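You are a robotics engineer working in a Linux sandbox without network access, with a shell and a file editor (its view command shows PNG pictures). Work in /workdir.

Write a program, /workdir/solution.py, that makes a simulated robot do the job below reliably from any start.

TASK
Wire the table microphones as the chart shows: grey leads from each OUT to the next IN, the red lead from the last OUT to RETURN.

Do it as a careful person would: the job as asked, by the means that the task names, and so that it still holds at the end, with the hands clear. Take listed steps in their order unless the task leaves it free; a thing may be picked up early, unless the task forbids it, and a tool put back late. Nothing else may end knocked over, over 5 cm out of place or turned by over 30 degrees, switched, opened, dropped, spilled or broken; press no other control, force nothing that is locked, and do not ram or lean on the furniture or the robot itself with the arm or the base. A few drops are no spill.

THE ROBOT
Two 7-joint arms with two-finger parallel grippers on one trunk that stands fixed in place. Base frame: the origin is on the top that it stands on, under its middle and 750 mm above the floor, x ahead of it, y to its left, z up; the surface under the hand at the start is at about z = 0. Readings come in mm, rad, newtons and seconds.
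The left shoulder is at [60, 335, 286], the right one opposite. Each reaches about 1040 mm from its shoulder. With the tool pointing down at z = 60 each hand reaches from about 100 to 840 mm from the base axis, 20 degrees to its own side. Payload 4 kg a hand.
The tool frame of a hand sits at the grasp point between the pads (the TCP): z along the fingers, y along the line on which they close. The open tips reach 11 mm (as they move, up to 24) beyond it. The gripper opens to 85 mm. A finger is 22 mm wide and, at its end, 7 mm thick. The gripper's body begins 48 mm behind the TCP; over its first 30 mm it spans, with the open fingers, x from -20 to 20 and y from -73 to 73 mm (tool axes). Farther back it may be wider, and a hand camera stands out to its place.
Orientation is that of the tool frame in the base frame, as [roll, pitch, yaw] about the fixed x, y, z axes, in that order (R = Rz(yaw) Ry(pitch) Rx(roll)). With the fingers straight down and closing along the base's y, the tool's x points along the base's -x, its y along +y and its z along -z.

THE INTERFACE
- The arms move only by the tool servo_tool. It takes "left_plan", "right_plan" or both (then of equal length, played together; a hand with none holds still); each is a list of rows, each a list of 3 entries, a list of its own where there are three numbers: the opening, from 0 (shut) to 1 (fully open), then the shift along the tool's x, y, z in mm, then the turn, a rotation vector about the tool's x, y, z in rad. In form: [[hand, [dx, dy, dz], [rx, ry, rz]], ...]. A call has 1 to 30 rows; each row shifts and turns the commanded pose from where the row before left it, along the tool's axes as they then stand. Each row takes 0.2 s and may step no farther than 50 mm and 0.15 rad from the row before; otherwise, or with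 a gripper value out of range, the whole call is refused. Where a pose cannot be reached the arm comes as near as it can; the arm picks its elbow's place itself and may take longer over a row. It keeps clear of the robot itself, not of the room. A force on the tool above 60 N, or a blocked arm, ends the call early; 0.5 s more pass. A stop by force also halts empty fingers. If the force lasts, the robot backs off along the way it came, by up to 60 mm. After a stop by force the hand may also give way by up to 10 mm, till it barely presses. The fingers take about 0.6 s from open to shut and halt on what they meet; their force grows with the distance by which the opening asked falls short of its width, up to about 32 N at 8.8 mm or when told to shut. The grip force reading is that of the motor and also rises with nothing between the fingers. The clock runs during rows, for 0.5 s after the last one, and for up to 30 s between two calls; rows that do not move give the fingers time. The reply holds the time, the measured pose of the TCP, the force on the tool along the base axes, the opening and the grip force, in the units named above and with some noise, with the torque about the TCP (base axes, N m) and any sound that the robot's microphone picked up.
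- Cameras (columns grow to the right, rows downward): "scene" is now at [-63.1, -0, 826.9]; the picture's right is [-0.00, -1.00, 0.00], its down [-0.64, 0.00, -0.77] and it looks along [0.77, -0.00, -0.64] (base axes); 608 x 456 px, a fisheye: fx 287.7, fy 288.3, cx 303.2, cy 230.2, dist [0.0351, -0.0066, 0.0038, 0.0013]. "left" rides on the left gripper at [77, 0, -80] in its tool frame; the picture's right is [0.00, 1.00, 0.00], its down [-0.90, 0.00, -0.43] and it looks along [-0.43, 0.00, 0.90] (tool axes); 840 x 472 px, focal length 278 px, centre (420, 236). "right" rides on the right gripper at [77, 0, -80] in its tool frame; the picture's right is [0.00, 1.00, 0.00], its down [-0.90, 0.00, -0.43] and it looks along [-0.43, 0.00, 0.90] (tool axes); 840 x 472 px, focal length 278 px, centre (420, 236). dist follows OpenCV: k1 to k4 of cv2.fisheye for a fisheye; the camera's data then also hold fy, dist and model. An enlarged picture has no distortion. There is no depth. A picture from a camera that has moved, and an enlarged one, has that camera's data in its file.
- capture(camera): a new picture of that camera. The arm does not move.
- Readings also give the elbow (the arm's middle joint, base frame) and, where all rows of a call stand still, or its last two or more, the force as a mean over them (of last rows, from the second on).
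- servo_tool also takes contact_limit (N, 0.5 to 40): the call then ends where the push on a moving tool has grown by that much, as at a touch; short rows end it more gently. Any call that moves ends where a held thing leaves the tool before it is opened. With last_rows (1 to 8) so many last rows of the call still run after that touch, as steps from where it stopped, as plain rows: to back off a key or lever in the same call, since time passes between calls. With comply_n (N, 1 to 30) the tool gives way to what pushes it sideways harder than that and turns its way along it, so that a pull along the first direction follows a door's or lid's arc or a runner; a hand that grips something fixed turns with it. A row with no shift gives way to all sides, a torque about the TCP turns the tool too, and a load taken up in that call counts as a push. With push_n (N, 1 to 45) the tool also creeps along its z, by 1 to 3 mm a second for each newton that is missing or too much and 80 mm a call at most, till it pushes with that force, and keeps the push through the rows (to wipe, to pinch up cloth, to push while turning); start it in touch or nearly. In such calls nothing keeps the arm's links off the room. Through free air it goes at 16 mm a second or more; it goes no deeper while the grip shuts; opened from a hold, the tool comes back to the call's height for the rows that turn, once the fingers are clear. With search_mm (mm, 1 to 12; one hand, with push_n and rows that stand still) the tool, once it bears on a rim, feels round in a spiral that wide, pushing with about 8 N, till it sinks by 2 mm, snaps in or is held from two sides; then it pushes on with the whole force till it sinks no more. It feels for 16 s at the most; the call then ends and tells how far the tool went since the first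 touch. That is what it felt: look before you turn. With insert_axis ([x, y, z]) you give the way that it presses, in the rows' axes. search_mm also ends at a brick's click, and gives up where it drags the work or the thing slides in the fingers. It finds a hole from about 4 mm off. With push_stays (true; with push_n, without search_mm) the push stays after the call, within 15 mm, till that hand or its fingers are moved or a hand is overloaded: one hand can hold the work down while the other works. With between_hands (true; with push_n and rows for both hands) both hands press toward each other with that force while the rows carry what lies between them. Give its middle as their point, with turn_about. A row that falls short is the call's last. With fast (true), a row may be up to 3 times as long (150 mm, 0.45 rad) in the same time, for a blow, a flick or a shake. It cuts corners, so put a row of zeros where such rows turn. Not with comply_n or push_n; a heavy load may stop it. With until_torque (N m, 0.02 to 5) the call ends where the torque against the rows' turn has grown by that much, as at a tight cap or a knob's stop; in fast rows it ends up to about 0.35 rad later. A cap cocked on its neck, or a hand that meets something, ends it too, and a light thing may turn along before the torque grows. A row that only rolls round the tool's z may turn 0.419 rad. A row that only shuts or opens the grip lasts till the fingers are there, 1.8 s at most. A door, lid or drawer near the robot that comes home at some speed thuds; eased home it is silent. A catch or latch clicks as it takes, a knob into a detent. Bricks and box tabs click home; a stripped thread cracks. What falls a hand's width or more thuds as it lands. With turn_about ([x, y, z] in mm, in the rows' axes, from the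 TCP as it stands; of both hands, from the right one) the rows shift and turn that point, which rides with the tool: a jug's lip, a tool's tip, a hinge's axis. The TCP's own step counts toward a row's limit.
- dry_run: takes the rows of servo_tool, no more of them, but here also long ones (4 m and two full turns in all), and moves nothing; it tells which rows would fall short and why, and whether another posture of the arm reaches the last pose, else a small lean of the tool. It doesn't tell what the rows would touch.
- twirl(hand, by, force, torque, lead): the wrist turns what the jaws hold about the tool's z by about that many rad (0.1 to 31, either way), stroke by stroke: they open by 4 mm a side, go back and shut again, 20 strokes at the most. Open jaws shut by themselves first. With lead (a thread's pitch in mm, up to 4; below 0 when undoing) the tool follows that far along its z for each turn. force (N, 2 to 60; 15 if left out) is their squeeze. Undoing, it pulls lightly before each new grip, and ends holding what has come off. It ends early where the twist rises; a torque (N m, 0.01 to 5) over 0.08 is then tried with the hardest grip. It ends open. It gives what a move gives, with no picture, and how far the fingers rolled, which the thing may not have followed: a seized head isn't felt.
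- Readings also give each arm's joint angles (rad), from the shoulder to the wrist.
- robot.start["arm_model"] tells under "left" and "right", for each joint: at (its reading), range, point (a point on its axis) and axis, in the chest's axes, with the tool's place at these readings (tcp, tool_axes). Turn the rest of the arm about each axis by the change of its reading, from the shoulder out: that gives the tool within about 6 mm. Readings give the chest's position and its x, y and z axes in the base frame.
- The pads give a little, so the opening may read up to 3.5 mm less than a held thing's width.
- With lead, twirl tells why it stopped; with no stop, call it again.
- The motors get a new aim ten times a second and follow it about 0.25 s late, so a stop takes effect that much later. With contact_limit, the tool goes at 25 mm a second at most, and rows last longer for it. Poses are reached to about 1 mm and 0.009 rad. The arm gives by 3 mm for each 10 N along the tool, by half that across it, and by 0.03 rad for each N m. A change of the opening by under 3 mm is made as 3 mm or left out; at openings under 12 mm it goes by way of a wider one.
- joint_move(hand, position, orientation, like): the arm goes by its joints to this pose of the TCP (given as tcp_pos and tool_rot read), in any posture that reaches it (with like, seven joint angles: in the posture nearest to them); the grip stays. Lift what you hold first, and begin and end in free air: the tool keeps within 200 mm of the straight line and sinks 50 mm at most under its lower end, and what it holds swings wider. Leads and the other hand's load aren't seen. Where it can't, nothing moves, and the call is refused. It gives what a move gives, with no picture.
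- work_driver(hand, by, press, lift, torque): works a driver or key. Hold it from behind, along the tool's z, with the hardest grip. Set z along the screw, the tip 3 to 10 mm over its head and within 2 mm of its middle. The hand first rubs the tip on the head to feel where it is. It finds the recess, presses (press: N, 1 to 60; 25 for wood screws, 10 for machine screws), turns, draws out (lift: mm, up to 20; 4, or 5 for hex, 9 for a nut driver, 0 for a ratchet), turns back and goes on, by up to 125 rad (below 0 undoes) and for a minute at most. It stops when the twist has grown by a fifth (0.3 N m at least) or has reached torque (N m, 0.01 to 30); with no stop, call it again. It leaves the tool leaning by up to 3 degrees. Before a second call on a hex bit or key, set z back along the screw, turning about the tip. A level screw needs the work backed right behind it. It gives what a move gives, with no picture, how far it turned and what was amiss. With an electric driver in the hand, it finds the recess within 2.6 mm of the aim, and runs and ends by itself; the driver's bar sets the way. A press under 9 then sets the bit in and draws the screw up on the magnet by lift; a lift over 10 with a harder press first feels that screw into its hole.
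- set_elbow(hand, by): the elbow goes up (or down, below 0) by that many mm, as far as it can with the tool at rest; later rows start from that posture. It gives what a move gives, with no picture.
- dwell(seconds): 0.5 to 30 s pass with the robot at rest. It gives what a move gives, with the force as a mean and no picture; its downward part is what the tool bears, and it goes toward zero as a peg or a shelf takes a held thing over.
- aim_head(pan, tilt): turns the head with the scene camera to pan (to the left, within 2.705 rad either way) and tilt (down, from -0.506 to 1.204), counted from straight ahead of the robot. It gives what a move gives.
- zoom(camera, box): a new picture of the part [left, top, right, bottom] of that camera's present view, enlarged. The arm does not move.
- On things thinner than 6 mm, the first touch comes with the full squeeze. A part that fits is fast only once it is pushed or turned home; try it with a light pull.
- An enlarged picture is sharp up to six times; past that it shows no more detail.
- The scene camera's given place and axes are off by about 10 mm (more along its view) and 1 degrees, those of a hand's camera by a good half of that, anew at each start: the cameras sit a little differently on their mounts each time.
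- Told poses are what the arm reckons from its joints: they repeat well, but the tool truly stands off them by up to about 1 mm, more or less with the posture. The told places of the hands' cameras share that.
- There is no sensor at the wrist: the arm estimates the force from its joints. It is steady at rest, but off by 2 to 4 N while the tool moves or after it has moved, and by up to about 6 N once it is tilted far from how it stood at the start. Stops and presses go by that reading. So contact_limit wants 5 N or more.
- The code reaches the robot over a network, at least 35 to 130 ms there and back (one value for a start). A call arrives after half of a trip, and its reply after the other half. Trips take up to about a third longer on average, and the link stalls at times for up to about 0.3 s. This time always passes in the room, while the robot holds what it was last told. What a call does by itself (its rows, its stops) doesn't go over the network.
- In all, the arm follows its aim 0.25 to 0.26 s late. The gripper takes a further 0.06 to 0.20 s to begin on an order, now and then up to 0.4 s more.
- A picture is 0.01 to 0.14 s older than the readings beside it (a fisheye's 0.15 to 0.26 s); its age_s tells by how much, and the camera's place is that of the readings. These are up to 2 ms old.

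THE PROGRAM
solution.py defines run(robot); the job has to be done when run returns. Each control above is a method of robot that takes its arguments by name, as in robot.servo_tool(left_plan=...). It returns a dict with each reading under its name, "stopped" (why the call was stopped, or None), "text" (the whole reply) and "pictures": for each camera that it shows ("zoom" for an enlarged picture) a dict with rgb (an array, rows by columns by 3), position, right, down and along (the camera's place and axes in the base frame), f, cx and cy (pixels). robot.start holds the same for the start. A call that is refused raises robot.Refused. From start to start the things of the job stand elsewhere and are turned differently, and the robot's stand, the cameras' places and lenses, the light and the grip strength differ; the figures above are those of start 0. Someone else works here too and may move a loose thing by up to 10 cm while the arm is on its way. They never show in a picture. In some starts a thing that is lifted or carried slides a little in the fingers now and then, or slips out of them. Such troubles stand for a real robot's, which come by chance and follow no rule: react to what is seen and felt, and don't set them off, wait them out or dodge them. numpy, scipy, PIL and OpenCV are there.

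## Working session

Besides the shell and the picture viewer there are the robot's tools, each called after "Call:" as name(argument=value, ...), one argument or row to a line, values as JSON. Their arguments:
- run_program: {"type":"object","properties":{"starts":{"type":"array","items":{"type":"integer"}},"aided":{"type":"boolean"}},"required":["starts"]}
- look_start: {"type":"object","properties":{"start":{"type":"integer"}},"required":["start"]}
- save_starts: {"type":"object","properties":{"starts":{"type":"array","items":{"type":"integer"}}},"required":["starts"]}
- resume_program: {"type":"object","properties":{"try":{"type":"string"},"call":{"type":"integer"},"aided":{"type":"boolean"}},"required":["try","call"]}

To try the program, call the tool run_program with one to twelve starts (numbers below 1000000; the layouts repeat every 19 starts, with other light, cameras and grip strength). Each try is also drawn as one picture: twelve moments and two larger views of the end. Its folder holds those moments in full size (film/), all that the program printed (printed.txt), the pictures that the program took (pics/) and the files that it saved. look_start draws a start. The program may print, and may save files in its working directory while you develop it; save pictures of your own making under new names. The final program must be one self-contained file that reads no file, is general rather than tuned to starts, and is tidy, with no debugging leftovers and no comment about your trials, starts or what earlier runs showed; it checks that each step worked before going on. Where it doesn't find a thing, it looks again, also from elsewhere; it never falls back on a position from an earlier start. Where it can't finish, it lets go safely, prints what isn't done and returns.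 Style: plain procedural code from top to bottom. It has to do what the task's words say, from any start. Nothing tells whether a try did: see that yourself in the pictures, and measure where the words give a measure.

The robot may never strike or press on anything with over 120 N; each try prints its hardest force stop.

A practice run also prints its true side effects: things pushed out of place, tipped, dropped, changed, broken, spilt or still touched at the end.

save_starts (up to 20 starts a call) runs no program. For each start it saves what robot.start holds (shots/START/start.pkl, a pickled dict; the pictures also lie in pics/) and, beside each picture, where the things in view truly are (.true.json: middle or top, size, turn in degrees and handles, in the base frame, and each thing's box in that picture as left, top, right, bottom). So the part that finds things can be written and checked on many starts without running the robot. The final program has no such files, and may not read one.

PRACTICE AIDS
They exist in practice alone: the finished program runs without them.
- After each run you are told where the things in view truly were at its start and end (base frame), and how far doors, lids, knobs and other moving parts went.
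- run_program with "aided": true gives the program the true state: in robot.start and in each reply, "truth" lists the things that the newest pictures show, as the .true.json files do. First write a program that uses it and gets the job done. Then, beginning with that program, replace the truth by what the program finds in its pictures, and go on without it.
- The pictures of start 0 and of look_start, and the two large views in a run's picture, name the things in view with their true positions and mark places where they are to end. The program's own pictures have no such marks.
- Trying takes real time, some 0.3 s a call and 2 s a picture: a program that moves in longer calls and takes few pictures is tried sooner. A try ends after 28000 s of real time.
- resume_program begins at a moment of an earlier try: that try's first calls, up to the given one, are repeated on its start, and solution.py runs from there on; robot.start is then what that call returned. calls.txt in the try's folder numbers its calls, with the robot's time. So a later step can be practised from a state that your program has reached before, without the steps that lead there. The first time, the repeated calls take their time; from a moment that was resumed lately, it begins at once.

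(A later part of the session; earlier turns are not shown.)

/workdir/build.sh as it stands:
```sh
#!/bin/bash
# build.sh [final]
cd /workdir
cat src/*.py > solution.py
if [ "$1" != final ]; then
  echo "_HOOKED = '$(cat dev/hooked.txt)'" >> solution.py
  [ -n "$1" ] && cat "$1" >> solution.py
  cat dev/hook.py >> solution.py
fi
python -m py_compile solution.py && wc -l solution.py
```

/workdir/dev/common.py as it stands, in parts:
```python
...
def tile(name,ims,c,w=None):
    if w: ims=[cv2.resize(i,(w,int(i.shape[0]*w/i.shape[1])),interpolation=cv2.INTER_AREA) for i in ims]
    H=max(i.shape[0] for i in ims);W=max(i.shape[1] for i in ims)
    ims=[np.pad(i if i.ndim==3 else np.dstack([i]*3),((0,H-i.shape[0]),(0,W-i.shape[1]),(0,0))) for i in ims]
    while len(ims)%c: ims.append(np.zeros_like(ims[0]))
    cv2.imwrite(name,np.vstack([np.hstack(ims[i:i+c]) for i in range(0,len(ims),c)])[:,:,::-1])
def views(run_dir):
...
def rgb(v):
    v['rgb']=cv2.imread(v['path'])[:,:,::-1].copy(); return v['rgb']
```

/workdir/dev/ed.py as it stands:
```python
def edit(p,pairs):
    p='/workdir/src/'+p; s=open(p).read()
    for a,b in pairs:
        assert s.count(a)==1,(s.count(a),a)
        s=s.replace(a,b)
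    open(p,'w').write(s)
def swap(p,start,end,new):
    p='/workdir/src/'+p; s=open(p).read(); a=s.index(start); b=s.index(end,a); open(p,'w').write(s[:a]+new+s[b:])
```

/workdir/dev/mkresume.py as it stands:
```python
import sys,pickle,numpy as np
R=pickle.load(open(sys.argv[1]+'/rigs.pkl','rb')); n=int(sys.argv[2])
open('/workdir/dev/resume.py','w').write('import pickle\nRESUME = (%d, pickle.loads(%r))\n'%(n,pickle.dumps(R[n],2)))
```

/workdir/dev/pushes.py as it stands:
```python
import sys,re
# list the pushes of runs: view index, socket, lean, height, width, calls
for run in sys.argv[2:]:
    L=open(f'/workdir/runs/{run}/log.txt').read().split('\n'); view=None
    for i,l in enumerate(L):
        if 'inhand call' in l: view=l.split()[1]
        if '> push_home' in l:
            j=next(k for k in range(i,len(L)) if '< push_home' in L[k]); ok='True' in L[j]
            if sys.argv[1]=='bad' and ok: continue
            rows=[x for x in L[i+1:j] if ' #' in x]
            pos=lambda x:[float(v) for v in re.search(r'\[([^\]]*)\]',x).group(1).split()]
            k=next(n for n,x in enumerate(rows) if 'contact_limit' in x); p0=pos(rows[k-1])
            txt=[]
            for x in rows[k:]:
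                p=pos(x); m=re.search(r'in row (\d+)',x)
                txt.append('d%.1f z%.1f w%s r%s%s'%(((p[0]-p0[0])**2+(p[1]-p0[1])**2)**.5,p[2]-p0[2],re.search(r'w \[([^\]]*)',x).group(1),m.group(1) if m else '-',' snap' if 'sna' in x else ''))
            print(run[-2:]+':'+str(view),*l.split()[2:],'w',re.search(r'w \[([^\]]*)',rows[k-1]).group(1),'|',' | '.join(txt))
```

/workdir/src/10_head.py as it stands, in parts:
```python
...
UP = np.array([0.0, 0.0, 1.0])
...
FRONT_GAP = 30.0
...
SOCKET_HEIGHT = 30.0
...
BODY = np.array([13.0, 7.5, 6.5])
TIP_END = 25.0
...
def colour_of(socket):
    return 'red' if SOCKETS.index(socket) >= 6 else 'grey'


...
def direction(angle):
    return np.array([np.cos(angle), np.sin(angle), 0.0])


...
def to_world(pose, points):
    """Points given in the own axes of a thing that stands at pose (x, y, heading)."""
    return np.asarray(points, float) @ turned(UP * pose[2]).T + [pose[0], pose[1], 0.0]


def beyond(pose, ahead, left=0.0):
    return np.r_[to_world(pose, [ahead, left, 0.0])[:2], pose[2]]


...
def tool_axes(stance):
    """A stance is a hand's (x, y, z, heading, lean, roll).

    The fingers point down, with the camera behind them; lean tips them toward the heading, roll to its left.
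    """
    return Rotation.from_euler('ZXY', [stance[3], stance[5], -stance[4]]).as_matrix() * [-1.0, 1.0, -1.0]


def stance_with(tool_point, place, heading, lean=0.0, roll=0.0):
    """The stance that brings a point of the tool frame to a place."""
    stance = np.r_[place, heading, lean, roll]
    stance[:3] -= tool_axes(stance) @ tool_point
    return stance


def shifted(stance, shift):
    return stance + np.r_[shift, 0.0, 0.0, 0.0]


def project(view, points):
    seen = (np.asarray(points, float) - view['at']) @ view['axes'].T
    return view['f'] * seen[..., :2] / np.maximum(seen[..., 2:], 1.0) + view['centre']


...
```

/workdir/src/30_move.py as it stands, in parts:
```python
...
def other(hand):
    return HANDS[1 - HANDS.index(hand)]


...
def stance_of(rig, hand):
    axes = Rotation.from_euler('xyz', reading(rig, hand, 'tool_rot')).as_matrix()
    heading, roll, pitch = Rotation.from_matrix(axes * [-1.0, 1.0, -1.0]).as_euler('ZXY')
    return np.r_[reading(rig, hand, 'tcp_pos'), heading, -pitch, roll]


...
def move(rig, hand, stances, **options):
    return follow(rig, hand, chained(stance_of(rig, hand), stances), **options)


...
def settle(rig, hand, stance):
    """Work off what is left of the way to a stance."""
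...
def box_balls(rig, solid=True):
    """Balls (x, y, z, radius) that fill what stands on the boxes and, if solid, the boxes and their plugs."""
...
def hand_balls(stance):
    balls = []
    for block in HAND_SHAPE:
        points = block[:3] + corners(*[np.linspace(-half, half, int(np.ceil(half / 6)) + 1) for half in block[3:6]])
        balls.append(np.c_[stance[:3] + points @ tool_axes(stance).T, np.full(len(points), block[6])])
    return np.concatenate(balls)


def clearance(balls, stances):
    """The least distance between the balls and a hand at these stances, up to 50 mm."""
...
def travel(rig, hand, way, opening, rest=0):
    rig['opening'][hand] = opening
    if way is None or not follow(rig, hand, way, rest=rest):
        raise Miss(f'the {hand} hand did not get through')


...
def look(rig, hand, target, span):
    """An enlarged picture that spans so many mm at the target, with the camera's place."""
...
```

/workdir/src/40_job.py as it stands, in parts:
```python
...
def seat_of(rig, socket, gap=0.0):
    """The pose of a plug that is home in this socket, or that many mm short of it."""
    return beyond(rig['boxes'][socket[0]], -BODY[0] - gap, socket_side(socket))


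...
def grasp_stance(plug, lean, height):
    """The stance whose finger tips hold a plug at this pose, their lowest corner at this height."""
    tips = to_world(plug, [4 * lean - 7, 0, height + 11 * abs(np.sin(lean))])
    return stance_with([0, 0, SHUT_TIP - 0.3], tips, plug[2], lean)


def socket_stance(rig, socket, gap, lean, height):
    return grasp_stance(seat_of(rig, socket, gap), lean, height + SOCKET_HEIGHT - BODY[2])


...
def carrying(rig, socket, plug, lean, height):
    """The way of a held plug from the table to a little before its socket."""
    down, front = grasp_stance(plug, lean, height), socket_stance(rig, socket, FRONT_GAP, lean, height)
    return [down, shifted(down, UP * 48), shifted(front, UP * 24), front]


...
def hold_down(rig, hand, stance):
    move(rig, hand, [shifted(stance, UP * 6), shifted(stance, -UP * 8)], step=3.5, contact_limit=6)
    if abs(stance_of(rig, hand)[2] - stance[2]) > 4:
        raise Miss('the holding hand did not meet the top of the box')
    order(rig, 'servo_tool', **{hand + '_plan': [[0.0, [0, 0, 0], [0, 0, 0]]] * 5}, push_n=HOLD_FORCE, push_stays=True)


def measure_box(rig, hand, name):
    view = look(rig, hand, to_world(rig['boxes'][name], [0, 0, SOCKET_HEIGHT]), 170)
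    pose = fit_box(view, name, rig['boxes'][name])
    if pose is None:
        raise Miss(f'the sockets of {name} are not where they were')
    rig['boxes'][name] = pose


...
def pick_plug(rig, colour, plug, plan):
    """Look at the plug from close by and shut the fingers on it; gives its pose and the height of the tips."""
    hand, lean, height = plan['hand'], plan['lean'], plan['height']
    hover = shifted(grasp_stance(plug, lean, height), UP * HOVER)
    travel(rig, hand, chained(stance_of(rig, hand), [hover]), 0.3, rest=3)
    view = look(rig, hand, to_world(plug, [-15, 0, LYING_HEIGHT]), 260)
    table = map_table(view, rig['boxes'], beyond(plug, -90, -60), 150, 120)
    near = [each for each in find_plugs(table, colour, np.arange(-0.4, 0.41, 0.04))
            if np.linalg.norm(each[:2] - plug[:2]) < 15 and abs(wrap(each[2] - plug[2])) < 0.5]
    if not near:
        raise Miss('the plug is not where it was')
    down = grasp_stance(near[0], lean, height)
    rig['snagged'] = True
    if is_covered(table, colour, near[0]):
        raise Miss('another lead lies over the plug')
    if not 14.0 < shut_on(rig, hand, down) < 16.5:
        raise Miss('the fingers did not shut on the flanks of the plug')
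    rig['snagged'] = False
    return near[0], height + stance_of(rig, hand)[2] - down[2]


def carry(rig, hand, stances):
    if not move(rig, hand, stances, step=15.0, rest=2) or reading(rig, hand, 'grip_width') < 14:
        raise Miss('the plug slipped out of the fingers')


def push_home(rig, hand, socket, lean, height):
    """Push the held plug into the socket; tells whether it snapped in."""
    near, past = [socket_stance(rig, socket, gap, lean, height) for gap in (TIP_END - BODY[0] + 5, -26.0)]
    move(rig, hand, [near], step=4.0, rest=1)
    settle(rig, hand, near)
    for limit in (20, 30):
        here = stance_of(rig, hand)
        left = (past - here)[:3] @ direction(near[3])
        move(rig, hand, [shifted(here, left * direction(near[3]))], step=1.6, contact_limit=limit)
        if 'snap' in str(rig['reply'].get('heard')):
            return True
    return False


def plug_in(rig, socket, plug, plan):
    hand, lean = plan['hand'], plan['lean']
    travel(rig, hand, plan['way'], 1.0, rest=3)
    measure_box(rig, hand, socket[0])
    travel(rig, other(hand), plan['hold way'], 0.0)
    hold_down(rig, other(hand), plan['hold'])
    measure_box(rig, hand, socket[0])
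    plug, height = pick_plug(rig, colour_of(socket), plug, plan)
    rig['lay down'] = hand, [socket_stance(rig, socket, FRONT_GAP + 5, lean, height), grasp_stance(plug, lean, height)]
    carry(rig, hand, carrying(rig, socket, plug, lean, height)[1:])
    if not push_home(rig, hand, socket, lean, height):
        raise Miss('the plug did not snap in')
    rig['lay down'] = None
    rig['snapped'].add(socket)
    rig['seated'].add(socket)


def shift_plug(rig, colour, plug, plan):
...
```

```bash
cd /workdir; sed -n 407,470p runs/026_start35/log.txt | grep -v "dry\|route" | cut -c1-170 | tail -32
python dev/mkresume.py runs/026_start35 147 && cat >> dev/resume.py <<'E'
def plug_in(rig, socket, plug, plan):
    hand, lean = plan['hand'], plan['lean']
    plan['height'] = 6.0
    travel(rig, hand, plan['way'], 1.0, rest=3)
    measure_box(rig, hand, socket[0])
    travel(rig, other(hand), plan['hold way'], 0.0)
    hold_down(rig, other(hand), plan['hold'])
    measure_box(rig, hand, socket[0])
    plug, height = pick_plug(rig, colour_of(socket), plug, plan)
    down = stance_of(rig, hand)
    def inhand():
        s = stance_of(rig, hand)
        look(rig, hand, s[:3] + tool_axes(s) @ [-5, 0, 15], 100)
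    inhand()
    for limit in (10, 20, 30):
        move(rig, hand, [shifted(down, -UP * 20)], step=1.6, contact_limit=limit)
        inhand()
        low = stance_of(rig, hand)
        move(rig, hand, [shifted(down, UP * 3)], step=5, rest=2)
        inhand()
    height += low[2] - down[2]
    rig['lay down'] = hand, [socket_stance(rig, socket, FRONT_GAP + 5, lean, height), grasp_stance(plug, lean, height)]
    carry(rig, hand, carrying(rig, socket, plug, lean, height)[1:])
    print(height, push_home(rig, hand, socket, lean, height))
    raise SystemExit
E
./build.sh dev/resume.py
```

```text
  #154 L 10 [303.2 7 80.6] F [-0 -0 -0] w [85.1] el [202 192 657] q [0.8 -1.86]  
  > measure_box left MIC 2
    look 23 measure_box call 155
    > fit_box MIC 2 [303.6 -54.54 -1.57]
    < fit_box [303.1 -55.19 -1.57]
  #156 R 20 [358.6 -148.9 114.5] F [2 -1 3] w [0] el [219 -283 673] q [0.32 1.62]  
  > hold_down right [357.8 -149.4 89.3 -0.78 0 0]
    #157 R 10 contact_limit=6 [357.6 -150.1 89.9] F [1 -0 4] w [0] el [239 -274 662] q [0.33 1.6] stopped in row 10 (right hand): LIMIT 
    #158 R 5 push_n=36 push_stays=True [357.6 -150.1 89.8] F [-6 -5 38] w [0] el [239 -274 663] q [0.34 1.59]  
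  > measure_box left MIC 2
    look 24 measure_box call 159
    > fit_box MIC 2 [303.1 -55.19 -1.57]
    < fit_box [303.1 -55.17 -1.57]
  > pick_plug grey [313.2 76.87 -2.21]
    #160 L 8 [319.8 86.4 86.2] F [2 0 1] w [25.6] el [245 255 656] q [0.41 -1.2]  
    look 25 pick_plug call 161
    > find_plugs grey [-0.4 -0.36 -0.32 -0.28 -0.24 -0.2 ..]
    < find_plugs ([311.8 76.67 -2.25],[353.1 43.36 -1.81])
    > is_covered grey [311.8 76.67 -2.25]
    < is_covered False
    #162 L 2 [319.6 85.6 44.8] F [0 0 0] w [25.2] el [281 239 632] q [0.41 -1.14]  
    #163 L 5 contact_limit=8 [318.7 86 26.7] F [0 -0 3] w [25.6] el [297 234 620] q [0.41 -1.12]  
    #164 L 2 [319 85.9 27.3] F [0 -0 2] w [14.8] el [298 236 620] q [0.4 -1.12]  
  < pick_plug ([311.8 76.67 -2.25],2.29)
  #165 L 15 [336.4 -0.3 50.2] F [-0 -0 -0] w [15.1] el [239 173 633] q [0.74 -1.77]  
  look 26 inhand call 166
  > push_home left (MIC 2,IN) 0.25 2.29
    #167 L 5 [336 -13.4 50.8] F [0 0 1] w [15.1] el [235 164 631] q [0.78 -1.8]  
    #168 L 27 contact_limit=20 [336.4 -27.3 51.7] F [0 1 2] w [14.8] el [230 154 628] q [0.83 -1.83] stopped in row 17 (left hand): LIMIT 
    #169 L 19 contact_limit=30 [336.2 -27.8 51.4] F [-0 1 2] w [14.8] el [228 151 628] q [0.84 -1.84] stopped in row 12 (left hand): LIMIT 
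  < push_home False
< serve MISS the plug did not snap in
1410 solution.py
```

Call:
resume_program(
  try="026_start35",
  call=147,
)

```text
start 35: the program ran to its end; ended at 283 s after 38 calls; force stops 0; side effects: mic is still touched; mic lead b is still touched; picture: runs/027_start35/film.png
truly, at the start (base frame, mm): short grey lead middle [571.0, 117.0, 3.0]; grey plug middle [633.0, 52.0, 7.0], turned -166.0 degrees; grey plug middle [545.0, 31.0, 7.0], turned -166.0 degrees; short grey lead middle [380.0, 91.0, 4.0]; grey plug middle [460.0, 62.0, 7.0], turned -141.0 degrees; grey plug middle [399.0, 0.0, 7.0], turned -141.0 degrees; short grey lead middle [306.0, 63.0, 4.0]; grey plug middle [337.0, -16.0, 7.0], turned 169.0 degrees; grey plug middle [248.0, -11.0, 7.0], turned 170.0 degrees; long red lead middle [523.0, 205.0, 2.0]; red plug middle [805.0, 18.0, 7.0], turned 168.0 degrees; red plug middle [190.0, 154.0, 7.0], turned 168.0 degrees; yellow table microphone middle [469.0, -132.0, 126.0], turned 172.0 degrees; green table microphone middle [303.0, -138.0, 126.0], turned 180.0 degrees; wiring chart middle [405.0, -337.0, 133.0], turned -179.0 degrees; control unit middle [664.0, -110.0, 39.0], turned -177.0 degrees
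truly, at the end (base frame, mm): short grey lead middle [569.0, 37.0, 20.0]; grey plug middle [620.0, -36.0, 30.0], turned -177.0 degrees; grey plug middle [515.0, -43.0, 30.0], turned 172.0 degrees; short grey lead middle [402.0, 34.0, 14.0]; grey plug middle [450.0, -34.0, 30.0], turned 172.0 degrees; grey plug middle [338.0, -46.0, 31.0], turned 180.0 degrees; short grey lead middle [314.0, 81.0, 4.0]; grey plug middle [349.0, -11.0, 7.0], turned 177.0 degrees; grey plug middle [262.0, 19.0, 7.0], turned 177.0 degrees; long red lead middle [523.0, 205.0, 2.0]; red plug middle [190.0, 154.0, 7.0], turned 168.0 degrees; green table microphone middle [300.0, -142.0, 126.0], turned 176.0 degrees; blue table microphone middle [116.0, -148.0, 126.0], turned 176.0 degrees; yellow table microphone middle [469.0, -132.0, 126.0], turned 172.0 degrees; wiring chart middle [405.0, -337.0, 133.0], turned -179.0 degrees; control unit middle [664.0, -110.0, 39.0], turned -177.0 degrees
4.5935707488554165 False
```

```bash
cd /workdir; grep -v "dry\|route" runs/027_start35/log.txt | cut -c1-170 | tail -32; cat > /tmp/a.py <<'E'
exec(open('/workdir/dev/common.py').read())
V=views('/workdir/runs/'+sys.argv[1])
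ims=[np.uint8(255*(rgb(v)/255.)**0.6)[:,270:570] for v in V if v['tag']=='inhand']
tile('/tmp/v.png',ims,8,220)
E
python /tmp/a.py 027_start35
```

```text
    < fit_box [303.4 -54.89 -1.57]
  > pick_plug grey [313.2 76.87 -2.21]
    #163 L 8 [320.1 85.9 91.2] F [1 0 -0] w [25.6] el [241 255 658] q [0.42 -1.2]  
    look 3 pick_plug call 164
    > find_plugs grey [-0.4 -0.36 -0.32 -0.28 -0.24 -0.2 ..]
    < find_plugs ([311.8 76.67 -2.25],[353.1 43.36 -1.81])
    > is_covered grey [311.8 76.67 -2.25]
    < is_covered False
    #165 L 2 [319.1 85.8 48.3] F [-0 0 -0] w [25.6] el [278 241 634] q [0.41 -1.13]  
    #166 L 5 contact_limit=8 [319.1 85.9 31.5] F [0 -2 2] w [25.2] el [293 234 623] q [0.41 -1.12]  
    #167 L 2 [319.4 85.8 31.8] F [-0 -2 1] w [15.1] el [293 234 623] q [0.41 -1.12]  
  < pick_plug ([311.8 76.67 -2.25],6.79)
  look 4 inhand call 168
  #169 L 13 contact_limit=10 [320 86 31.5] F [2 -2 0] w [15.1] el [294 236 623] q [0.4 -1.11] stopped in row 4 (left hand): LIMIT 
  look 5 inhand call 170
  #171 L 3 [318.8 85.9 34.9] F [0 0 1] w [15.1] el [289 234 626] q [0.42 -1.12]  
  look 6 inhand call 172
  #173 L 15 contact_limit=20 [319.7 85.6 31.5] F [1 1 1] w [15.1] el [293 234 623] q [0.41 -1.11] stopped in row 9 (left hand): LIMIT 
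  look 7 inhand call 174
  #175 L 3 [318.4 86.2 34.6] F [1 0 0] w [15.1] el [290 236 625] q [0.41 -1.12]  
  look 8 inhand call 176
  #177 L 15 contact_limit=30 [319 85.9 29.6] F [1 -2 2] w [15.1] el [295 234 621] q [0.41 -1.11] stopped in row 12 (left hand): LIMIT 
  look 9 inhand call 178
  #179 L 4 [319.1 86.1 35] F [1 -1 0] w [15.1] el [287 232 626] q [0.43 -1.13]  
  look 10 inhand call 180
  #181 L 14 [337.1 -0.3 53.5] F [2 -0 1] w [14.8] el [237 175 635] q [0.74 -1.75]  
  look 11 inhand call 182
  > push_home left (MIC 2,IN) 0.25 4.59
    #183 L 5 [336.3 -13.5 53.4] F [1 -1 -0] w [14.8] el [233 165 632] q [0.78 -1.78]  
    #184 L 27 contact_limit=20 [336.4 -29.5 53.9] F [-1 2 0] w [14.8] el [226 152 629] q [0.84 -1.83] stopped in row 18 (left hand): LIMIT 
    #185 L 17 contact_limit=30 [338.2 -37.5 53.5] F [2 -3 -1] w [14.8] el [223 144 626] q [0.87 -1.86] stopped in row 14 (left hand): LIMIT 
  < push_home False
```

View /tmp/v.png

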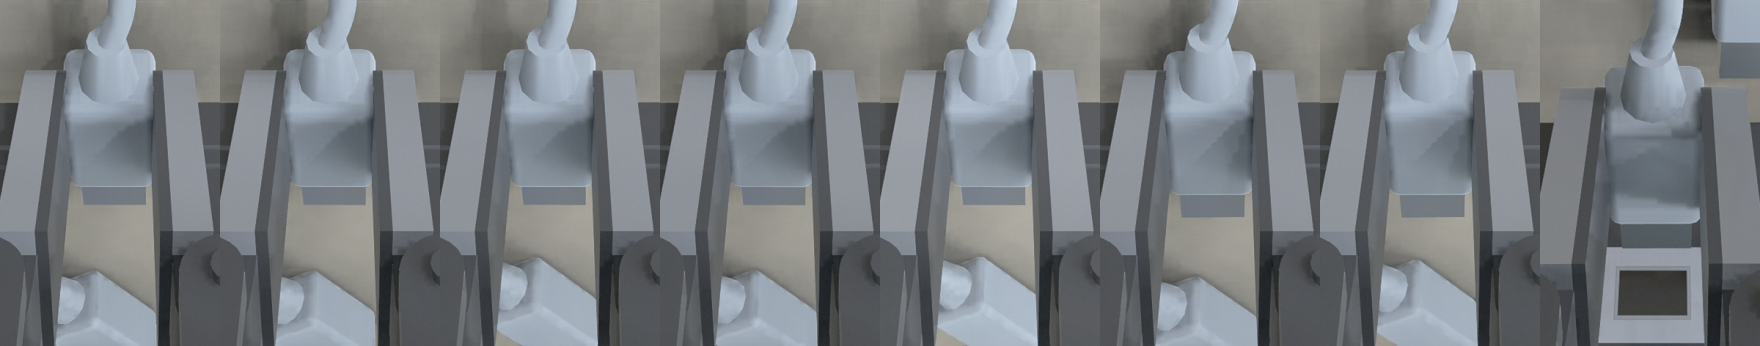

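```bash
cd /workdir; python dev/pushes.py all $(ls runs | grep "^02[356]_") > /tmp/p.txt; grep -c . /tmp/p.txt; awk -F'|' 'NF>2' /tmp/p.txt | cut -c1-150; echo; awk -F'|' 'NF==2{print $2}' /tmp/p.txt | awk '{print int(substr($1,2))}' | sort -n | uniq -c | tr '\n' ';'
```

```text
160
10:None left (MIC 2,IN) 0.25 4.89 w 14.8 | d20.7 z0.1 w14.8 r23 | d21.3 z0.4 w14.8 r-
10:None left (MIC 2,IN) 0.25 4.69 w 14.8 | d20.6 z-0.1 w14.8 r23 | d21.1 z0.2 w14.8 r-
15:None left (MIC 2,IN) 0.25 1.99 w 14.7 | d18.2 z0.3 w15.4 r22 | d19.6 z0.3 w15.4 r-
15:None left (MIC 2,IN) 0.25 5.29 w 15.7 | d10.9 z-0.2 w15.4 r14 | d15.5 z0.2 w14.7 r-
16:None left (MIC 1,IN) 0.25 2.29 w 15.1 | d15.1 z-0.1 w15.1 r- | d19.5 z-0.6 w15.1 r- snap
16:None left (MIC 1,OUT) 0.55 1.24 w 15.1 | d14.7 z-0.9 w14.8 r19 | d14.8 z-0.9 w14.8 r13
16:None left (MIC 2,IN) 0.25 1.69 w 15.1 | d16.7 z-0.1 w14.8 r19 | d21.8 z-0.2 w14.8 r- snap
12:25 left (MIC 1,IN) 0.25 1.69 w 15.1 | d15.8 z0.3 w15.1 r19 | d20.7 z-0.1 w15.1 r17 snap
18:20 left (MIC 1,OUT) 0.25 1.29 w 15.2 | d20.8 z0.7 w14.7 r21 | d25.8 z1.0 w14.7 r- snap
24:20 left (MIC 1,OUT) 0.25 2.29 w 15.2 | d21.8 z0.2 w14.8 r21 | d24.3 z0.1 w15.2 r14 snap
26:36 left (CONTROL,OUT) 0.25 1.99 w 14.7 | d17.4 z0.2 w14.7 r20 | d23.1 z-0.5 w15.2 r- snap
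32:15 left (MIC 2,IN) 0.25 2.19 w 15.2 | d13.8 z-1.2 w14.8 r17 | d16.9 z-1.5 w14.8 r14
32:30 left (MIC 1,IN) 0.25 2.39 w 14.8 | d14.3 z-1.0 w14.8 r18 | d22.4 z-0.6 w15.2 r- snap
23:17 left (MIC 2,IN) 0.25 4.89 w 15.1 | d24.6 z-0.1 w15.1 r24 | d24.7 z-0.1 w15.1 r12
23:23 left (MIC 2,IN) 0.25 4.99 w 14.9 | d24.2 z-0.4 w14.9 r24 | d24.3 z-0.4 w14.9 r12
23:33 left (MIC 1,OUT) 0.25 1.79 w 14.9 | d17.9 z-1.7 w14.9 r19 | d19.7 z-2.1 w14.9 r14
26:48 left (CONTROL,RETURN) 0.25 1.89 w 15.2 | d14.4 z-1.0 w14.7 r19 | d20.2 z-0.5 w15.2 r18 snap
27:21 left (MIC 2,IN) 0.25 3.89 w 15.1 | d15.8 z-0.9 w15.1 r19 | d20.6 z-0.7 w14.8 r15 snap
28:30 left (MIC 3,IN) 0.25 2.19 w 15.2 | d9.4 z-0.5 w15.2 r14 | d26.6 z-2.7 w15.2 r-
28:40 left (MIC 3,OUT) 0.1 1.72 w 14.8 | d20.9 z-1.2 w15.2 r20 | d28.9 z-1.0 w15.2 r-
35:26 left (MIC 2,IN) 0.25 2.29 w 15.1 | d13.9 z0.9 w14.8 r17 | d14.4 z0.6 w14.8 r12
35:31 left (MIC 2,IN) 0.25 2.79 w 14.8 | d10.3 z2.0 w14.8 r15 | d15.0 z1.6 w14.8 r14
35:36 left (MIC 2,IN) 0.25 5.09 w 15.1 | d7.8 z2.7 w15.1 r13 | d8.6 z3.3 w15.1 r12
35:41 left (MIC 2,IN) 0.25 4.49 w 15.1 | d11.1 z0.7 w15.1 r15 | d11.8 z1.4 w14.8 r13
35:46 left (MIC 2,IN) 0.25 5.09 w 15.1 | d12.9 z1.0 w15.1 r16 | d24.7 z2.8 w14.8 r19
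35:51 left (MIC 2,IN) 0.25 4.89 w 15.1 | d8.2 z1.6 w15.1 r14 | d9.2 z2.5 w15.1 r13
35:56 left (MIC 2,IN) 0.25 5.79 w 15.1 | d13.0 z0.4 w15.1 r17 | d14.5 z3.2 w15.1 r13
35:61 left (MIC 2,IN) 0.25 1.69 w 15.1 | d11.3 z1.3 w15.1 r16 | d15.7 z0.9 w15.1 r16
35:66 left (MIC 2,IN) 0.25 1.39 w 14.8 | d15.9 z1.1 w14.8 r19 | d16.2 z1.2 w15.1 r13
35:71 left (MIC 2,IN) 0.25 2.69 w 15.1 | d10.9 z1.6 w15.1 r16 | d15.4 z0.6 w14.8 r16
35:76 left (MIC 2,IN) 0.25 1.89 w 14.8 | d10.7 z2.1 w14.8 r15 | d16.0 z0.5 w15.1 r19

      1 16;      2 18;      7 19;     36 20;     41 21;     25 22;     11 23;      5 24;      1 25;
```

```bash
cd /workdir; cp -r src /tmp/src_026; cat > /tmp/e.py <<'E'
exec(open('dev/ed.py').read())
swap('40_job.py','def push_home(','def plug_in(','''def push_home(rig, hand, socket, lean, height):
    """Push the held plug into the socket; tells whether it snapped in.

    A plug that sits askew in the fingers wedges half way, and lifts the hand if it is nose down.
    The hand then tips about the socket's mouth, and keeps on that way while the plug gets farther.
    """
    near, home = [socket_stance(rig, socket, gap, lean, height) for gap in (TIP_END - BODY[0] + 5, 0.0)]
    inward, mouth = direction(home[3]), to_world(seat_of(rig, socket), [BODY[0], 0, SOCKET_HEIGHT])
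    balls = np.r_[box_balls(rig), hand_balls(stance_of(rig, other(hand)))]
    move(rig, hand, [near], step=4.0, rest=1)
    settle(rig, hand, near)
    here, limit, tip = stance_of(rig, hand), 20, 0.0
    for _ in range(7):
        move(rig, hand, [shifted(here, ((home - here)[:3] @ inward + 26) * inward)], step=1.6, contact_limit=limit)
        if 'snap' in str(rig['reply'].get('heard')):
            return True
        if limit > 20:
            break
        before, here = here, stance_of(rig, hand)
        if (home - here)[:3] @ inward < 2.5:
            limit = 30
            continue
        tip = np.copysign(0.09, tip * ((here - before)[:3] @ inward - 0.5) if tip else here[2] - before[2])
        tipped = stance_with((mouth - here[:3]) @ tool_axes(here), mouth, here[3], here[4] + tip, here[5])
        if tipped[4] < 0.9 and clearance(balls, [tipped]) > 1:
            move(rig, hand, [tipped], rest=1)
            here = stance_of(rig, hand)
    return False


''')
edit('40_job.py',[("    down = grasp_stance(near[0], lean, height)\n","    down = grasp_stance(beyond(near[0], -3), lean, height)\n"),
("    return near[0], height + stance_of","    return beyond(near[0], -3), height + stance_of")])
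E
python /tmp/e.py; python dev/mkresume.py runs/026_start35 147; ./build.sh dev/resume.py
```

```text
1401 solution.py
```

Call:
resume_program(
  try="026_start35",
  call=147,
)

```text
start 35: the program ran to its end; ended at 694 s after 322 calls; force stops 0; side effects: none; picture: runs/028_start35/film.png
truly, at the start (base frame, mm): short grey lead middle [571.0, 117.0, 3.0]; grey plug middle [633.0, 52.0, 7.0], turned -166.0 degrees; grey plug middle [545.0, 31.0, 7.0], turned -166.0 degrees; short grey lead middle [380.0, 91.0, 4.0]; grey plug middle [460.0, 62.0, 7.0], turned -141.0 degrees; grey plug middle [399.0, 0.0, 7.0], turned -141.0 degrees; short grey lead middle [306.0, 63.0, 4.0]; grey plug middle [337.0, -16.0, 7.0], turned 169.0 degrees; grey plug middle [248.0, -11.0, 7.0], turned 170.0 degrees; long red lead middle [523.0, 205.0, 2.0]; red plug middle [805.0, 18.0, 7.0], turned 168.0 degrees; red plug middle [190.0, 154.0, 7.0], turned 168.0 degrees; yellow table microphone middle [469.0, -132.0, 126.0], turned 172.0 degrees; green table microphone middle [303.0, -138.0, 126.0], turned 180.0 degrees; wiring chart middle [405.0, -337.0, 133.0], turned -179.0 degrees; control unit middle [664.0, -110.0, 39.0], turned -177.0 degrees
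truly, at the end (base frame, mm): short grey lead middle [569.0, 37.0, 20.0]; grey plug middle [620.0, -36.0, 30.0], turned -177.0 degrees; grey plug middle [515.0, -43.0, 30.0], turned 172.0 degrees; short grey lead middle [409.0, 39.0, 15.0]; grey plug middle [450.0, -34.0, 30.0], turned 172.0 degrees; grey plug middle [338.0, -41.0, 30.0], turned 176.0 degrees; short grey lead middle [222.0, 14.0, 19.0]; grey plug middle [271.0, -44.0, 30.0], turned 180.0 degrees; grey plug middle [169.0, -79.0, 30.0], turned 165.0 degrees; long red lead middle [430.0, 89.0, 7.0]; red plug middle [105.0, -62.0, 30.0], turned 165.0 degrees; wiring chart middle [405.0, -337.0, 133.0], turned -179.0 degrees; yellow table microphone middle [469.0, -132.0, 126.0], turned 172.0 degrees; green table microphone middle [303.0, -138.0, 126.0], turned 180.0 degrees
MIC 2 OUT - the fingers met something on the way down
MIC 2 OUT - the plug is not where it was
MIC 2 OUT - the fingers met something on the way down
MIC 2 OUT - the fingers met something on the way down
All eight plugs are in.
real 446 cpu 81
```

```bash
cd /workdir; awk '/> push_home/,/< push_home/' runs/028_start35/log.txt | cut -c1-170 | sed 's/ el \[.*q \[[^]]*\]//' ; grep -n "STATE\|> serve\|MISS\|> pull\|> shift" runs/028_start35/log.txt | cut -c1-100
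```

```text
  > push_home left (MIC 2,IN) 0.25 1.79
    #170 L 5 [336 -13.3 50.2] F [1 -1 -0] w [15.1]  
    #171 L 27 contact_limit=20 [336.7 -25.6 51.2] F [0 1 2] w [15.1] stopped in row 16 (left hand): LIMIT 
    #172 L 2 [336.6 -24 48.5] F [1 -1 3] w [14.8]  
    #173 L 21 contact_limit=20 [336.4 -31.1 48.3] F [0 0 -0] w [14.8] stopped in row 13 (left hand): LIMIT snap
  < push_home True
  > push_home left (MIC 2,OUT) 0.25 2.19
    #314 L 5 [271.4 -14.1 50.1] F [2 1 -1] w [15.1]  
    #315 L 2 [271.4 -13.4 50.8] F [1 0 -0] w [14.8]  
    #316 L 28 contact_limit=20 [270.4 -27 51.2] F [0 1 -0] w [14.8] stopped in row 17 (left hand): LIMIT 
    #317 L 2 [270.8 -24.9 48.1] F [1 -1 -2] w [14.8]  
    #318 L 20 contact_limit=20 [270.6 -30.4 48.2] F [1 2 -1] w [14.8] stopped in row 11 (left hand): LIMIT snap
  < push_home True
  > push_home left (MIC 3,IN) 0.25 2.69
    #343 L 5 [157.8 -26.5 51.2] F [0 0 0] w [15.1]  
    #344 L 2 [159.1 -26.5 50.9] F [0 0 -0] w [15.1]  
    #345 L 2 [157.9 -26.5 50.8] F [0 0 -1] w [15.1]  
    #346 L 2 [157.9 -26.5 50.9] F [-1 1 1] w [15.1]  
    #347 L 2 [159.2 -26.6 50.9] F [-0 2 1] w [15.1]  
    #348 L 27 contact_limit=20 [157.3 -45 51] F [1 3 1] w [15.1] stopped in row 21 (left hand): LIMIT snap
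  < push_home True
  > push_home left (MIC 3,OUT) 0.25 4.29
    #423 L 5 [113.9 -33.4 52.3] F [1 1 0] w [15.1]  
    #424 L 2 [113.9 -33.4 52.2] F [0 1 0] w [15.1]  
    #425 L 2 [113.8 -32.4 53.6] F [1 1 -0] w [15.1]  
    #426 L 2 [113.8 -32.4 53.5] F [1 1 -0] w [15.1]  
    #427 L 2 [113.9 -32.5 52.2] F [1 -1 0] w [15.1]  
    #428 L 27 contact_limit=20 [108.4 -50 52.4] F [2 3 -0] w [14.8] stopped in row 19 (left hand): LIMIT snap
  < push_home True
  > push_home left (CONTROL,RETURN) 0.55 1.34
    #455 L 5 [698 4.1 50] F [1 -1 0] w [15.1]  
    #456 L 27 contact_limit=20 [699.3 -13.5 49.9] F [1 1 -2] w [15.1] stopped in row 20 (left hand): LIMIT snap
  < push_home True
2:STATE at call 150
3:> serve (MIC 2,IN) 1 0
72:STATE at call 176
73:> serve (MIC 2,OUT) 1 0
102:  > pull_cable
111:STATE at call 189
112:> serve (MIC 2,OUT) 2 0
141:  > pull_cable
145:  < pull_cable MISS the fingers met something on the way down
146:< serve MISS the fingers met something on the way down
150:STATE at call 198
151:> serve (MIC 2,OUT) 3 1
180:  > shift_plug grey [266.7 16.72 -2.06]
199:STATE at call 213
200:> serve (MIC 2,OUT) 4 0
249:  < pick_plug MISS the plug is not where it was
250:< serve MISS the plug is not where it was
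253:STATE at call 228
254:> serve (MIC 2,OUT) 5 1
323:  > pull_cable
332:STATE at call 241
333:> serve (MIC 2,OUT) 6 0
398:  > pull_cable
402:  < pull_cable MISS the fingers met something on the way down
403:< serve MISS the fingers met something on the way down
407:STATE at call 250
408:> serve (MIC 2,OUT) 7 1
473:  > pull_cable
482:STATE at call 261
483:> serve (MIC 2,OUT) 8 0
537:  < pick_plug MISS the fingers met something on the way down
538:< serve MISS the fingers met something on the way down
543:STATE at call 280
544:> serve (MIC 2,OUT) 9 1
575:  > pull_cable
584:STATE at call 293
585:> serve (MIC 2,OUT) 10 0
654:STATE at call 321
655:> serve (MIC 3,IN) 1 0
731:STATE at call 351
732:> serve (MIC 3,OUT) 1 0
804:STATE at call 383
805:> serve (MIC 3,OUT) 2 0
858:  > shift_plug red [189.1 153.2 -1.86]
876:STATE at call 403
877:> serve (MIC 3,OUT) 3 0
949:STATE at call 431
950:> serve (CONTROL,RETURN) 1 0
```

```bash
cd /workdir; sed -n 72,653p runs/028_start35/log.txt | grep "serve\|look.*survey\|look.*pick\|choose_plug\|> pull\|> shift\|< plan_[pcfi]\|< is_cov\|< find_plugs (" | grep -v "> choose" | cut -c1-150; cat dev/v_sur.py
```

```text
> serve (MIC 2,OUT) 1 0
  look 5 survey call 181
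  < find_plugs ([261.9 17.69 -1.69],[355.9 -13.97 4.42])
  < find_plugs ([190 152.8 -1.69])
  < choose_plug ([355.9 -13.97 4.42],[359 9.48 8.46 357 11.66 8.61 ..],True)
  < is_covered False
  < plan_pull {}
  > pull_cable
> serve (MIC 2,OUT) 2 0
  look 6 survey call 192
  < find_plugs ([267.2 16.5 -2.06],[365.3 -14.01 4.05])
  < find_plugs ([190.2 152.8 -1.71])
  < choose_plug ([365.3 -14.01 4.05],[377.4 5.83 8.09 375.8 8.41 8.39 ..],True)
  < is_covered False
  < plan_pull {}
  > pull_cable
< serve MISS the fingers met something on the way down
> serve (MIC 2,OUT) 3 1
  look 7 survey call 201
  < find_plugs ([266.7 16.72 -2.06],[367.7 -11.76 -1.71])
  < find_plugs ([187.8 153.1 -1.88])
  < choose_plug ([367.7 -11.76 -1.71],[371.9 16.88 1.28 372.6 19.8 1.33 ..],True)
  < is_covered False
  < plan_clearing {}
  > shift_plug grey [266.7 16.72 -2.06]
      look 8 pick_plug call 205
      < find_plugs ([265.3 16.31 -2.1])
      < is_covered False
> serve (MIC 2,OUT) 4 0
  look 9 survey call 216
  < find_plugs ([217.7 32.71 -2.06],[357.2 -7.32 -1.36],[357.4 40.73 -2.23])
  < find_plugs ([190.3 153.8 -1.71])
  < choose_plug ([357.4 40.73 -2.23],[372.4 60.65 1.51 372.6 63.64 1.51 ..],True)
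  < is_covered False
  < plan_insertion {}
    look 12 pick_plug call 227
    < find_plugs ([352.6 -17.59 -1.83])
< serve MISS the plug is not where it was
> serve (MIC 2,OUT) 5 1
  look 13 survey call 233
  < find_plugs ([215.8 33.58 -2.23],[353.3 -5.49 -1.53])
  < find_plugs ([187.5 152.6 -1.88])
  < choose_plug ([353.3 -5.49 -1.53],[350.9 19.45 1.41 351.4 22.41 1.41 ..],True)
  < is_covered False
  < plan_insertion None
  < plan_fetching None
  < plan_pull {}
  > pull_cable
> serve (MIC 2,OUT) 6 0
  look 14 survey call 244
  < find_plugs ([230 34.83 -2.41],[363.2 -21.31 -1.88])
  < find_plugs ([189.7 152.4 -1.71])
  < choose_plug ([363.2 -21.31 -1.88],[368.3 2.52 1.66 368.2 5.52 1.61 ..],True)
  < is_covered False
  < plan_insertion None
  < plan_fetching None
  < plan_pull {}
  > pull_cable
< serve MISS the fingers met something on the way down
> serve (MIC 2,OUT) 7 1
  look 15 survey call 253
  < find_plugs ([228.9 34.02 -2.41],[368.9 -16.96 1.26])
  < find_plugs ([187.6 152.6 -1.88])
  < choose_plug ([368.9 -16.96 1.26],[360.9 -41.25 3.65 358 -42.3 3.5 ..],True)
  < is_covered False
  < plan_insertion None
  < plan_fetching None
  < plan_pull {}
  > pull_cable
> serve (MIC 2,OUT) 8 0
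  look 16 survey call 264
  < find_plugs ([229.6 34.71 -2.41],[371.7 -17.06 4.4])
  < find_plugs ([190.2 153.3 -1.71])
  < choose_plug ([371.7 -17.06 4.4],[375.4 6.28 8.44 373 8.17 8.74 ..],True)
  < is_covered False
  < plan_insertion {}
    look 19 pick_plug call 275
    < find_plugs ([364.8 -22.18 4.48])
    < is_covered False
< serve MISS the fingers met something on the way down
> serve (MIC 2,OUT) 9 1
  look 20 survey call 285
  < find_plugs ([228.8 34.26 -2.41],[367.8 -18.85 -1.71])
  < find_plugs ([187.6 152.9 -1.88])
  < choose_plug ([367.8 -18.85 -1.71],[369.7 7.86 1.38 370.1 10.83 1.43 ..],True)
  < plan_pull {}
  > pull_cable
> serve (MIC 2,OUT) 10 0
  look 21 survey call 296
  < find_plugs ([254.7 40 -2.23],[399.5 20.2 -1.71])
  < find_plugs ([190.6 153.8 -1.71])
  < choose_plug ([399.5 20.2 -1.71],[400.7 44.96 1.63 400.6 47.96 1.58 ..],True)
  < is_covered False
  < plan_insertion {}
    look 24 pick_plug call 307
    < find_plugs ([397.4 19.48 -1.63])
    < is_covered False
exec(open('/workdir/dev/common.py').read())
V=views('/workdir/runs/'+sys.argv[1]); ims=[]
print([(i,v['tag'][:4],v['call']) for i,v in enumerate(V)])
for i in sys.argv[2:]:
    im=rgb(V[int(i)]).copy(); cv2.putText(im,i,(5,25),0,0.9,(255,255,0),2); ims.append(im)
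if ims: tile('/tmp/v.png',ims,2 if len(ims)>1 else 1,800)
```

```bash
cd /workdir; cat > dev/v_at.py <<'E'
# v_at.py RUN x y halfspan i j ... : crops of views round a table place, in picture orientation
exec(open('/workdir/dev/common.py').read())
V=views('/workdir/runs/'+sys.argv[1]); x,y,h=map(float,sys.argv[2:5]); ims=[]
for i in sys.argv[5:]:
    v=V[int(i)]; im=np.uint8(255*(rgb(v)/255.)**0.7); c=project(v,[x,y,6.]); s=v['f']/((np.array([x,y,6.])-v['at'])@v['axes'][2])
    k=200/(h*s); M=np.array([[k,0,200-k*c[0]],[0,k,160-k*c[1]]]); im=cv2.warpAffine(im,M,(400,320),flags=cv2.INTER_CUBIC)
    cv2.putText(im,i,(5,25),0,0.9,(255,255,0),2); ims.append(im)
tile('/tmp/v.png',ims,min(4,len(ims)))
E
python dev/v_at.py 028_start35 340 20 130 5 6 7 9 12 13 14 15 16 19 20 21
```

```text
(no output)
```

View /tmp/v.png

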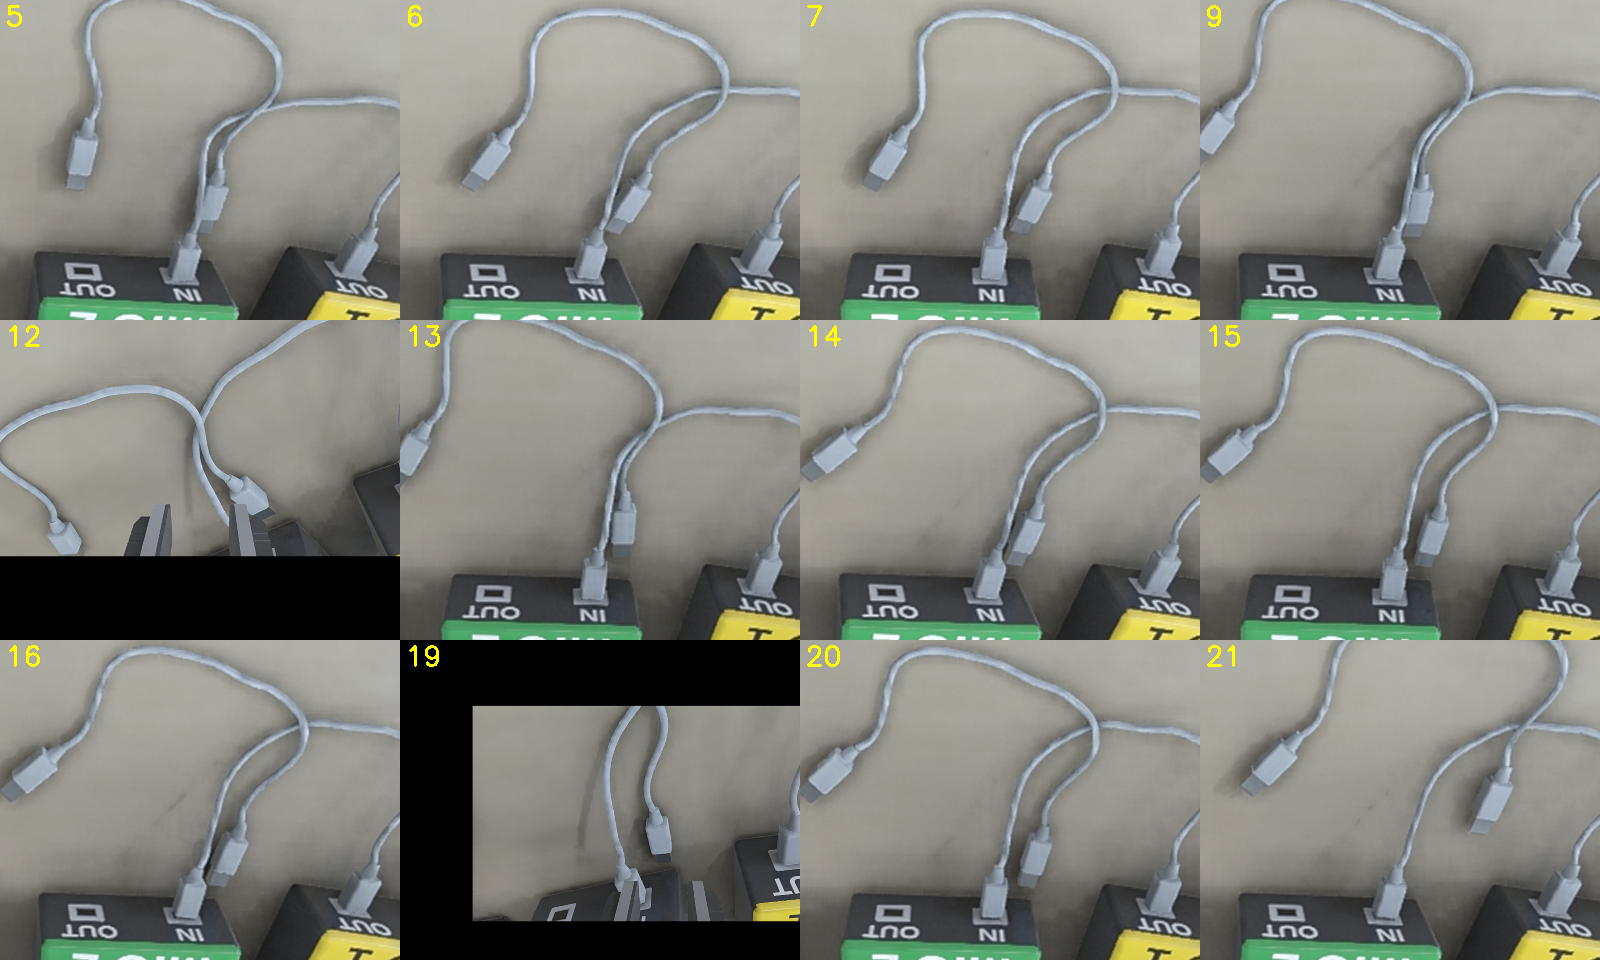

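```bash
cd /workdir; awk '/> pull_cable/,/> clear_away/' runs/028_start35/log.txt | cut -c1-200 | sed 's/ el \[.*q \[[^]]*\]//'; sed -n 72,653p runs/028_start35/log.txt | grep -B6 "< plan_pull" | grep "> plan_shift" | cut -c1-120; sed -n 525,540p runs/028_start35/log.txt | cut -c1-200 | sed 's/ el \[.*q \[[^]]*\]//'
```

```text
  > pull_cable
    #183 L 11 [398.2 63.1 83.3] F [-0 0 1] w [20.9]  
    #184 L 2 [398.5 63.2 42.8] F [0 -0 1] w [20.9]  
    #185 L 5 contact_limit=8 [398.2 62.7 25] F [-1 -2 1] w [20.9]  
    #186 L 2 [398.1 62.8 25.1] F [-1 -1 0] w [2.9]  
    #187 L 7 contact_limit=5 [430.5 65.8 28.4] F [-2 -2 1] w [2.9] stopped in row 6 (left hand): LIMIT 
> clear_away
  > pull_cable
    #194 L 7 [391.5 46.3 82.9] F [0 0 -0] w [21.6]  
    #195 L 2 [392.2 45 42.3] F [1 -1 0] w [21.6]  
    #196 L 5 contact_limit=8 [392.5 43.9 28.8] F [-1 1 1] w [21.6] stopped in row 5 (left hand): LIMIT 
  < pull_cable MISS the fingers met something on the way down
< serve MISS the fingers met something on the way down
> clear_away
  > pull_cable
    #235 L 12 [408 69.3 83.1] F [-0 0 0] w [21.6]  
    #236 L 2 [408.7 69.7 43.2] F [-1 -0 1] w [21.6]  
    #237 L 5 contact_limit=8 [408.1 70.1 25.2] F [-1 1 4] w [21.6]  
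    #238 L 2 [408.3 70.3 25.2] F [-0 1 4] w [2.9]  
    #239 L 12 contact_limit=5 [431.8 69.3 28.6] F [-2 -2 2] w [2.9] stopped in row 5 (left hand): LIMIT 
> clear_away
  > pull_cable
    #246 L 7 [387.4 44 83.7] F [-0 0 1] w [20.9]  
    #247 L 2 [387.2 44.3 42.2] F [1 -1 1] w [20.9]  
    #248 L 5 contact_limit=8 [387 43.2 28.3] F [1 0 3] w [20.9] stopped in row 5 (left hand): LIMIT 
  < pull_cable MISS the fingers met something on the way down
< serve MISS the fingers met something on the way down
> clear_away
  > pull_cable
    #255 L 6 [351.1 25.9 83.6] F [0 -0 0] w [21.2]  
    #256 L 2 [351.5 26.4 42.3] F [-1 -0 1] w [21.2]  
    #257 L 5 contact_limit=8 [351.8 25.9 25.9] F [-0 -1 4] w [21.2]  
    #258 L 2 [351.1 26.2 25.2] F [-1 -0 5] w [2.3]  
    #259 L 12 contact_limit=5 [352.6 28.7 29.2] F [-1 -2 0] w [2.3] stopped in row 3 (left hand): LIMIT 
> clear_away
  > pull_cable
    #287 L 7 [381.3 34.7 83.8] F [1 -1 1] w [21.6]  
    #288 L 2 [381.2 35.8 42.4] F [-0 -0 0] w [21.6]  
    #289 L 5 contact_limit=8 [381 35.3 25.2] F [-1 0 2] w [22]  
    #290 L 2 [381 34.8 25.2] F [-1 1 3] w [3.2]  
    #291 L 7 contact_limit=5 [411.3 81.5 29] F [1 0 1] w [3.2]  
> clear_away
    > plan_shift [389.4 61.27 -2.99] [443.8 69.71 -2.99] 0.3 5 (0,3.14)
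    > plan_shift [385.2 39.19 -2.42] [426.7 75.32 -2.42] 0.3 5 (0,3.14)
    > plan_shift [399.7 68.96 -3.04] [499.2 78.81 -3.04] 0.3 5 (0,3.14)
    > plan_shift [381.4 37.42 -2.32] [449.2 110.9 -2.32] 0.3 5 (0,3.14)
    > plan_shift [349.9 17.42 -1.74] [366.9 116 -1.74] 0.3 5 (0,3.14)
    > plan_shift [376.3 27.47 -2.14] [406.1 73.69 -2.14] 0.3 5 (0,3.14)
    look 18 measure_box call 273
    > fit_box MIC 2 [303.7 -55.24 -1.58]
    < fit_box [303.7 -55.19 -1.58]
  > pick_plug grey [371.7 -17.06 4.4]
    #274 L 6 [375.5 -5.5 89.9] F [1 -0 -0] w [25.2]  
    look 19 pick_plug call 275
    > find_plugs grey [-0.4 -0.36 -0.32 -0.28 -0.24 -0.2 ..]
    < find_plugs ([364.8 -22.18 4.48])
    > is_covered grey [364.8 -22.18 4.48]
    < is_covered False
    #276 L 2 [367.8 -8.6 47.6] F [1 1 1] w [25.2]  
    #277 L 5 contact_limit=8 [368.5 -8.2 36.9] F [-2 -0 5] w [25.6] stopped in row 5 (left hand): LIMIT 
  < pick_plug MISS the fingers met something on the way down
< serve MISS the fingers met something on the way down
> clear_away
  #278 L 2 [368.7 -8.1 37] F [-2 0 5] w [25.6]  
```

```bash
cd /workdir; sed -n 232,470p runs/026_start35/log.txt | grep "> serve\|look.*survey\|< choose_plug\|> pull\|> shift\|> plan_shift" | cut -c1-150;  python dev/v_at.py 026_start35 370 30 170 0 11 16 18 20 22 27 32
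```

```text
> serve (MIC 2,IN) 1 0
  look 16 survey call 98
  < choose_plug ([392.5 -16.7 -1.17],[383.8 10.11 1.98 382.6 12.87 1.98 ..],False)
    > plan_shift [337.4 -16.81 -1.86] [287.4 3.17 -1.86] 1.8 48 (0)
  > shift_plug grey [337.4 -16.81 -1.86]
> serve (MIC 2,IN) 2 0
  look 18 survey call 112
  < choose_plug ([318.3 -19.8 -2.04],[329 1.98 0.9 330.9 4.24 0.85 ..],False)
    > plan_shift [318.3 -19.8 -2.04] [361.7 13.63 -1.57] 1.8 48 (0)
  > shift_plug grey [318.3 -19.8 -2.04]
> serve (MIC 2,IN) 3 0
  look 20 survey call 132
  < choose_plug ([353.9 7.17 -1.69],[359.7 35.85 1.25 360.6 38.7 1.25 ..],False)
    > plan_shift [353.9 7.17 -1.69] [315.2 78.35 -1.57] 4.6 48 (0)
  > shift_plug grey [353.9 7.17 -1.69]
> serve (MIC 2,IN) 4 0
  look 22 survey call 150
  < choose_plug ([313.2 76.87 -2.21],[327.8 96.1 0.73 330 98.1 0.73 ..],True)
```

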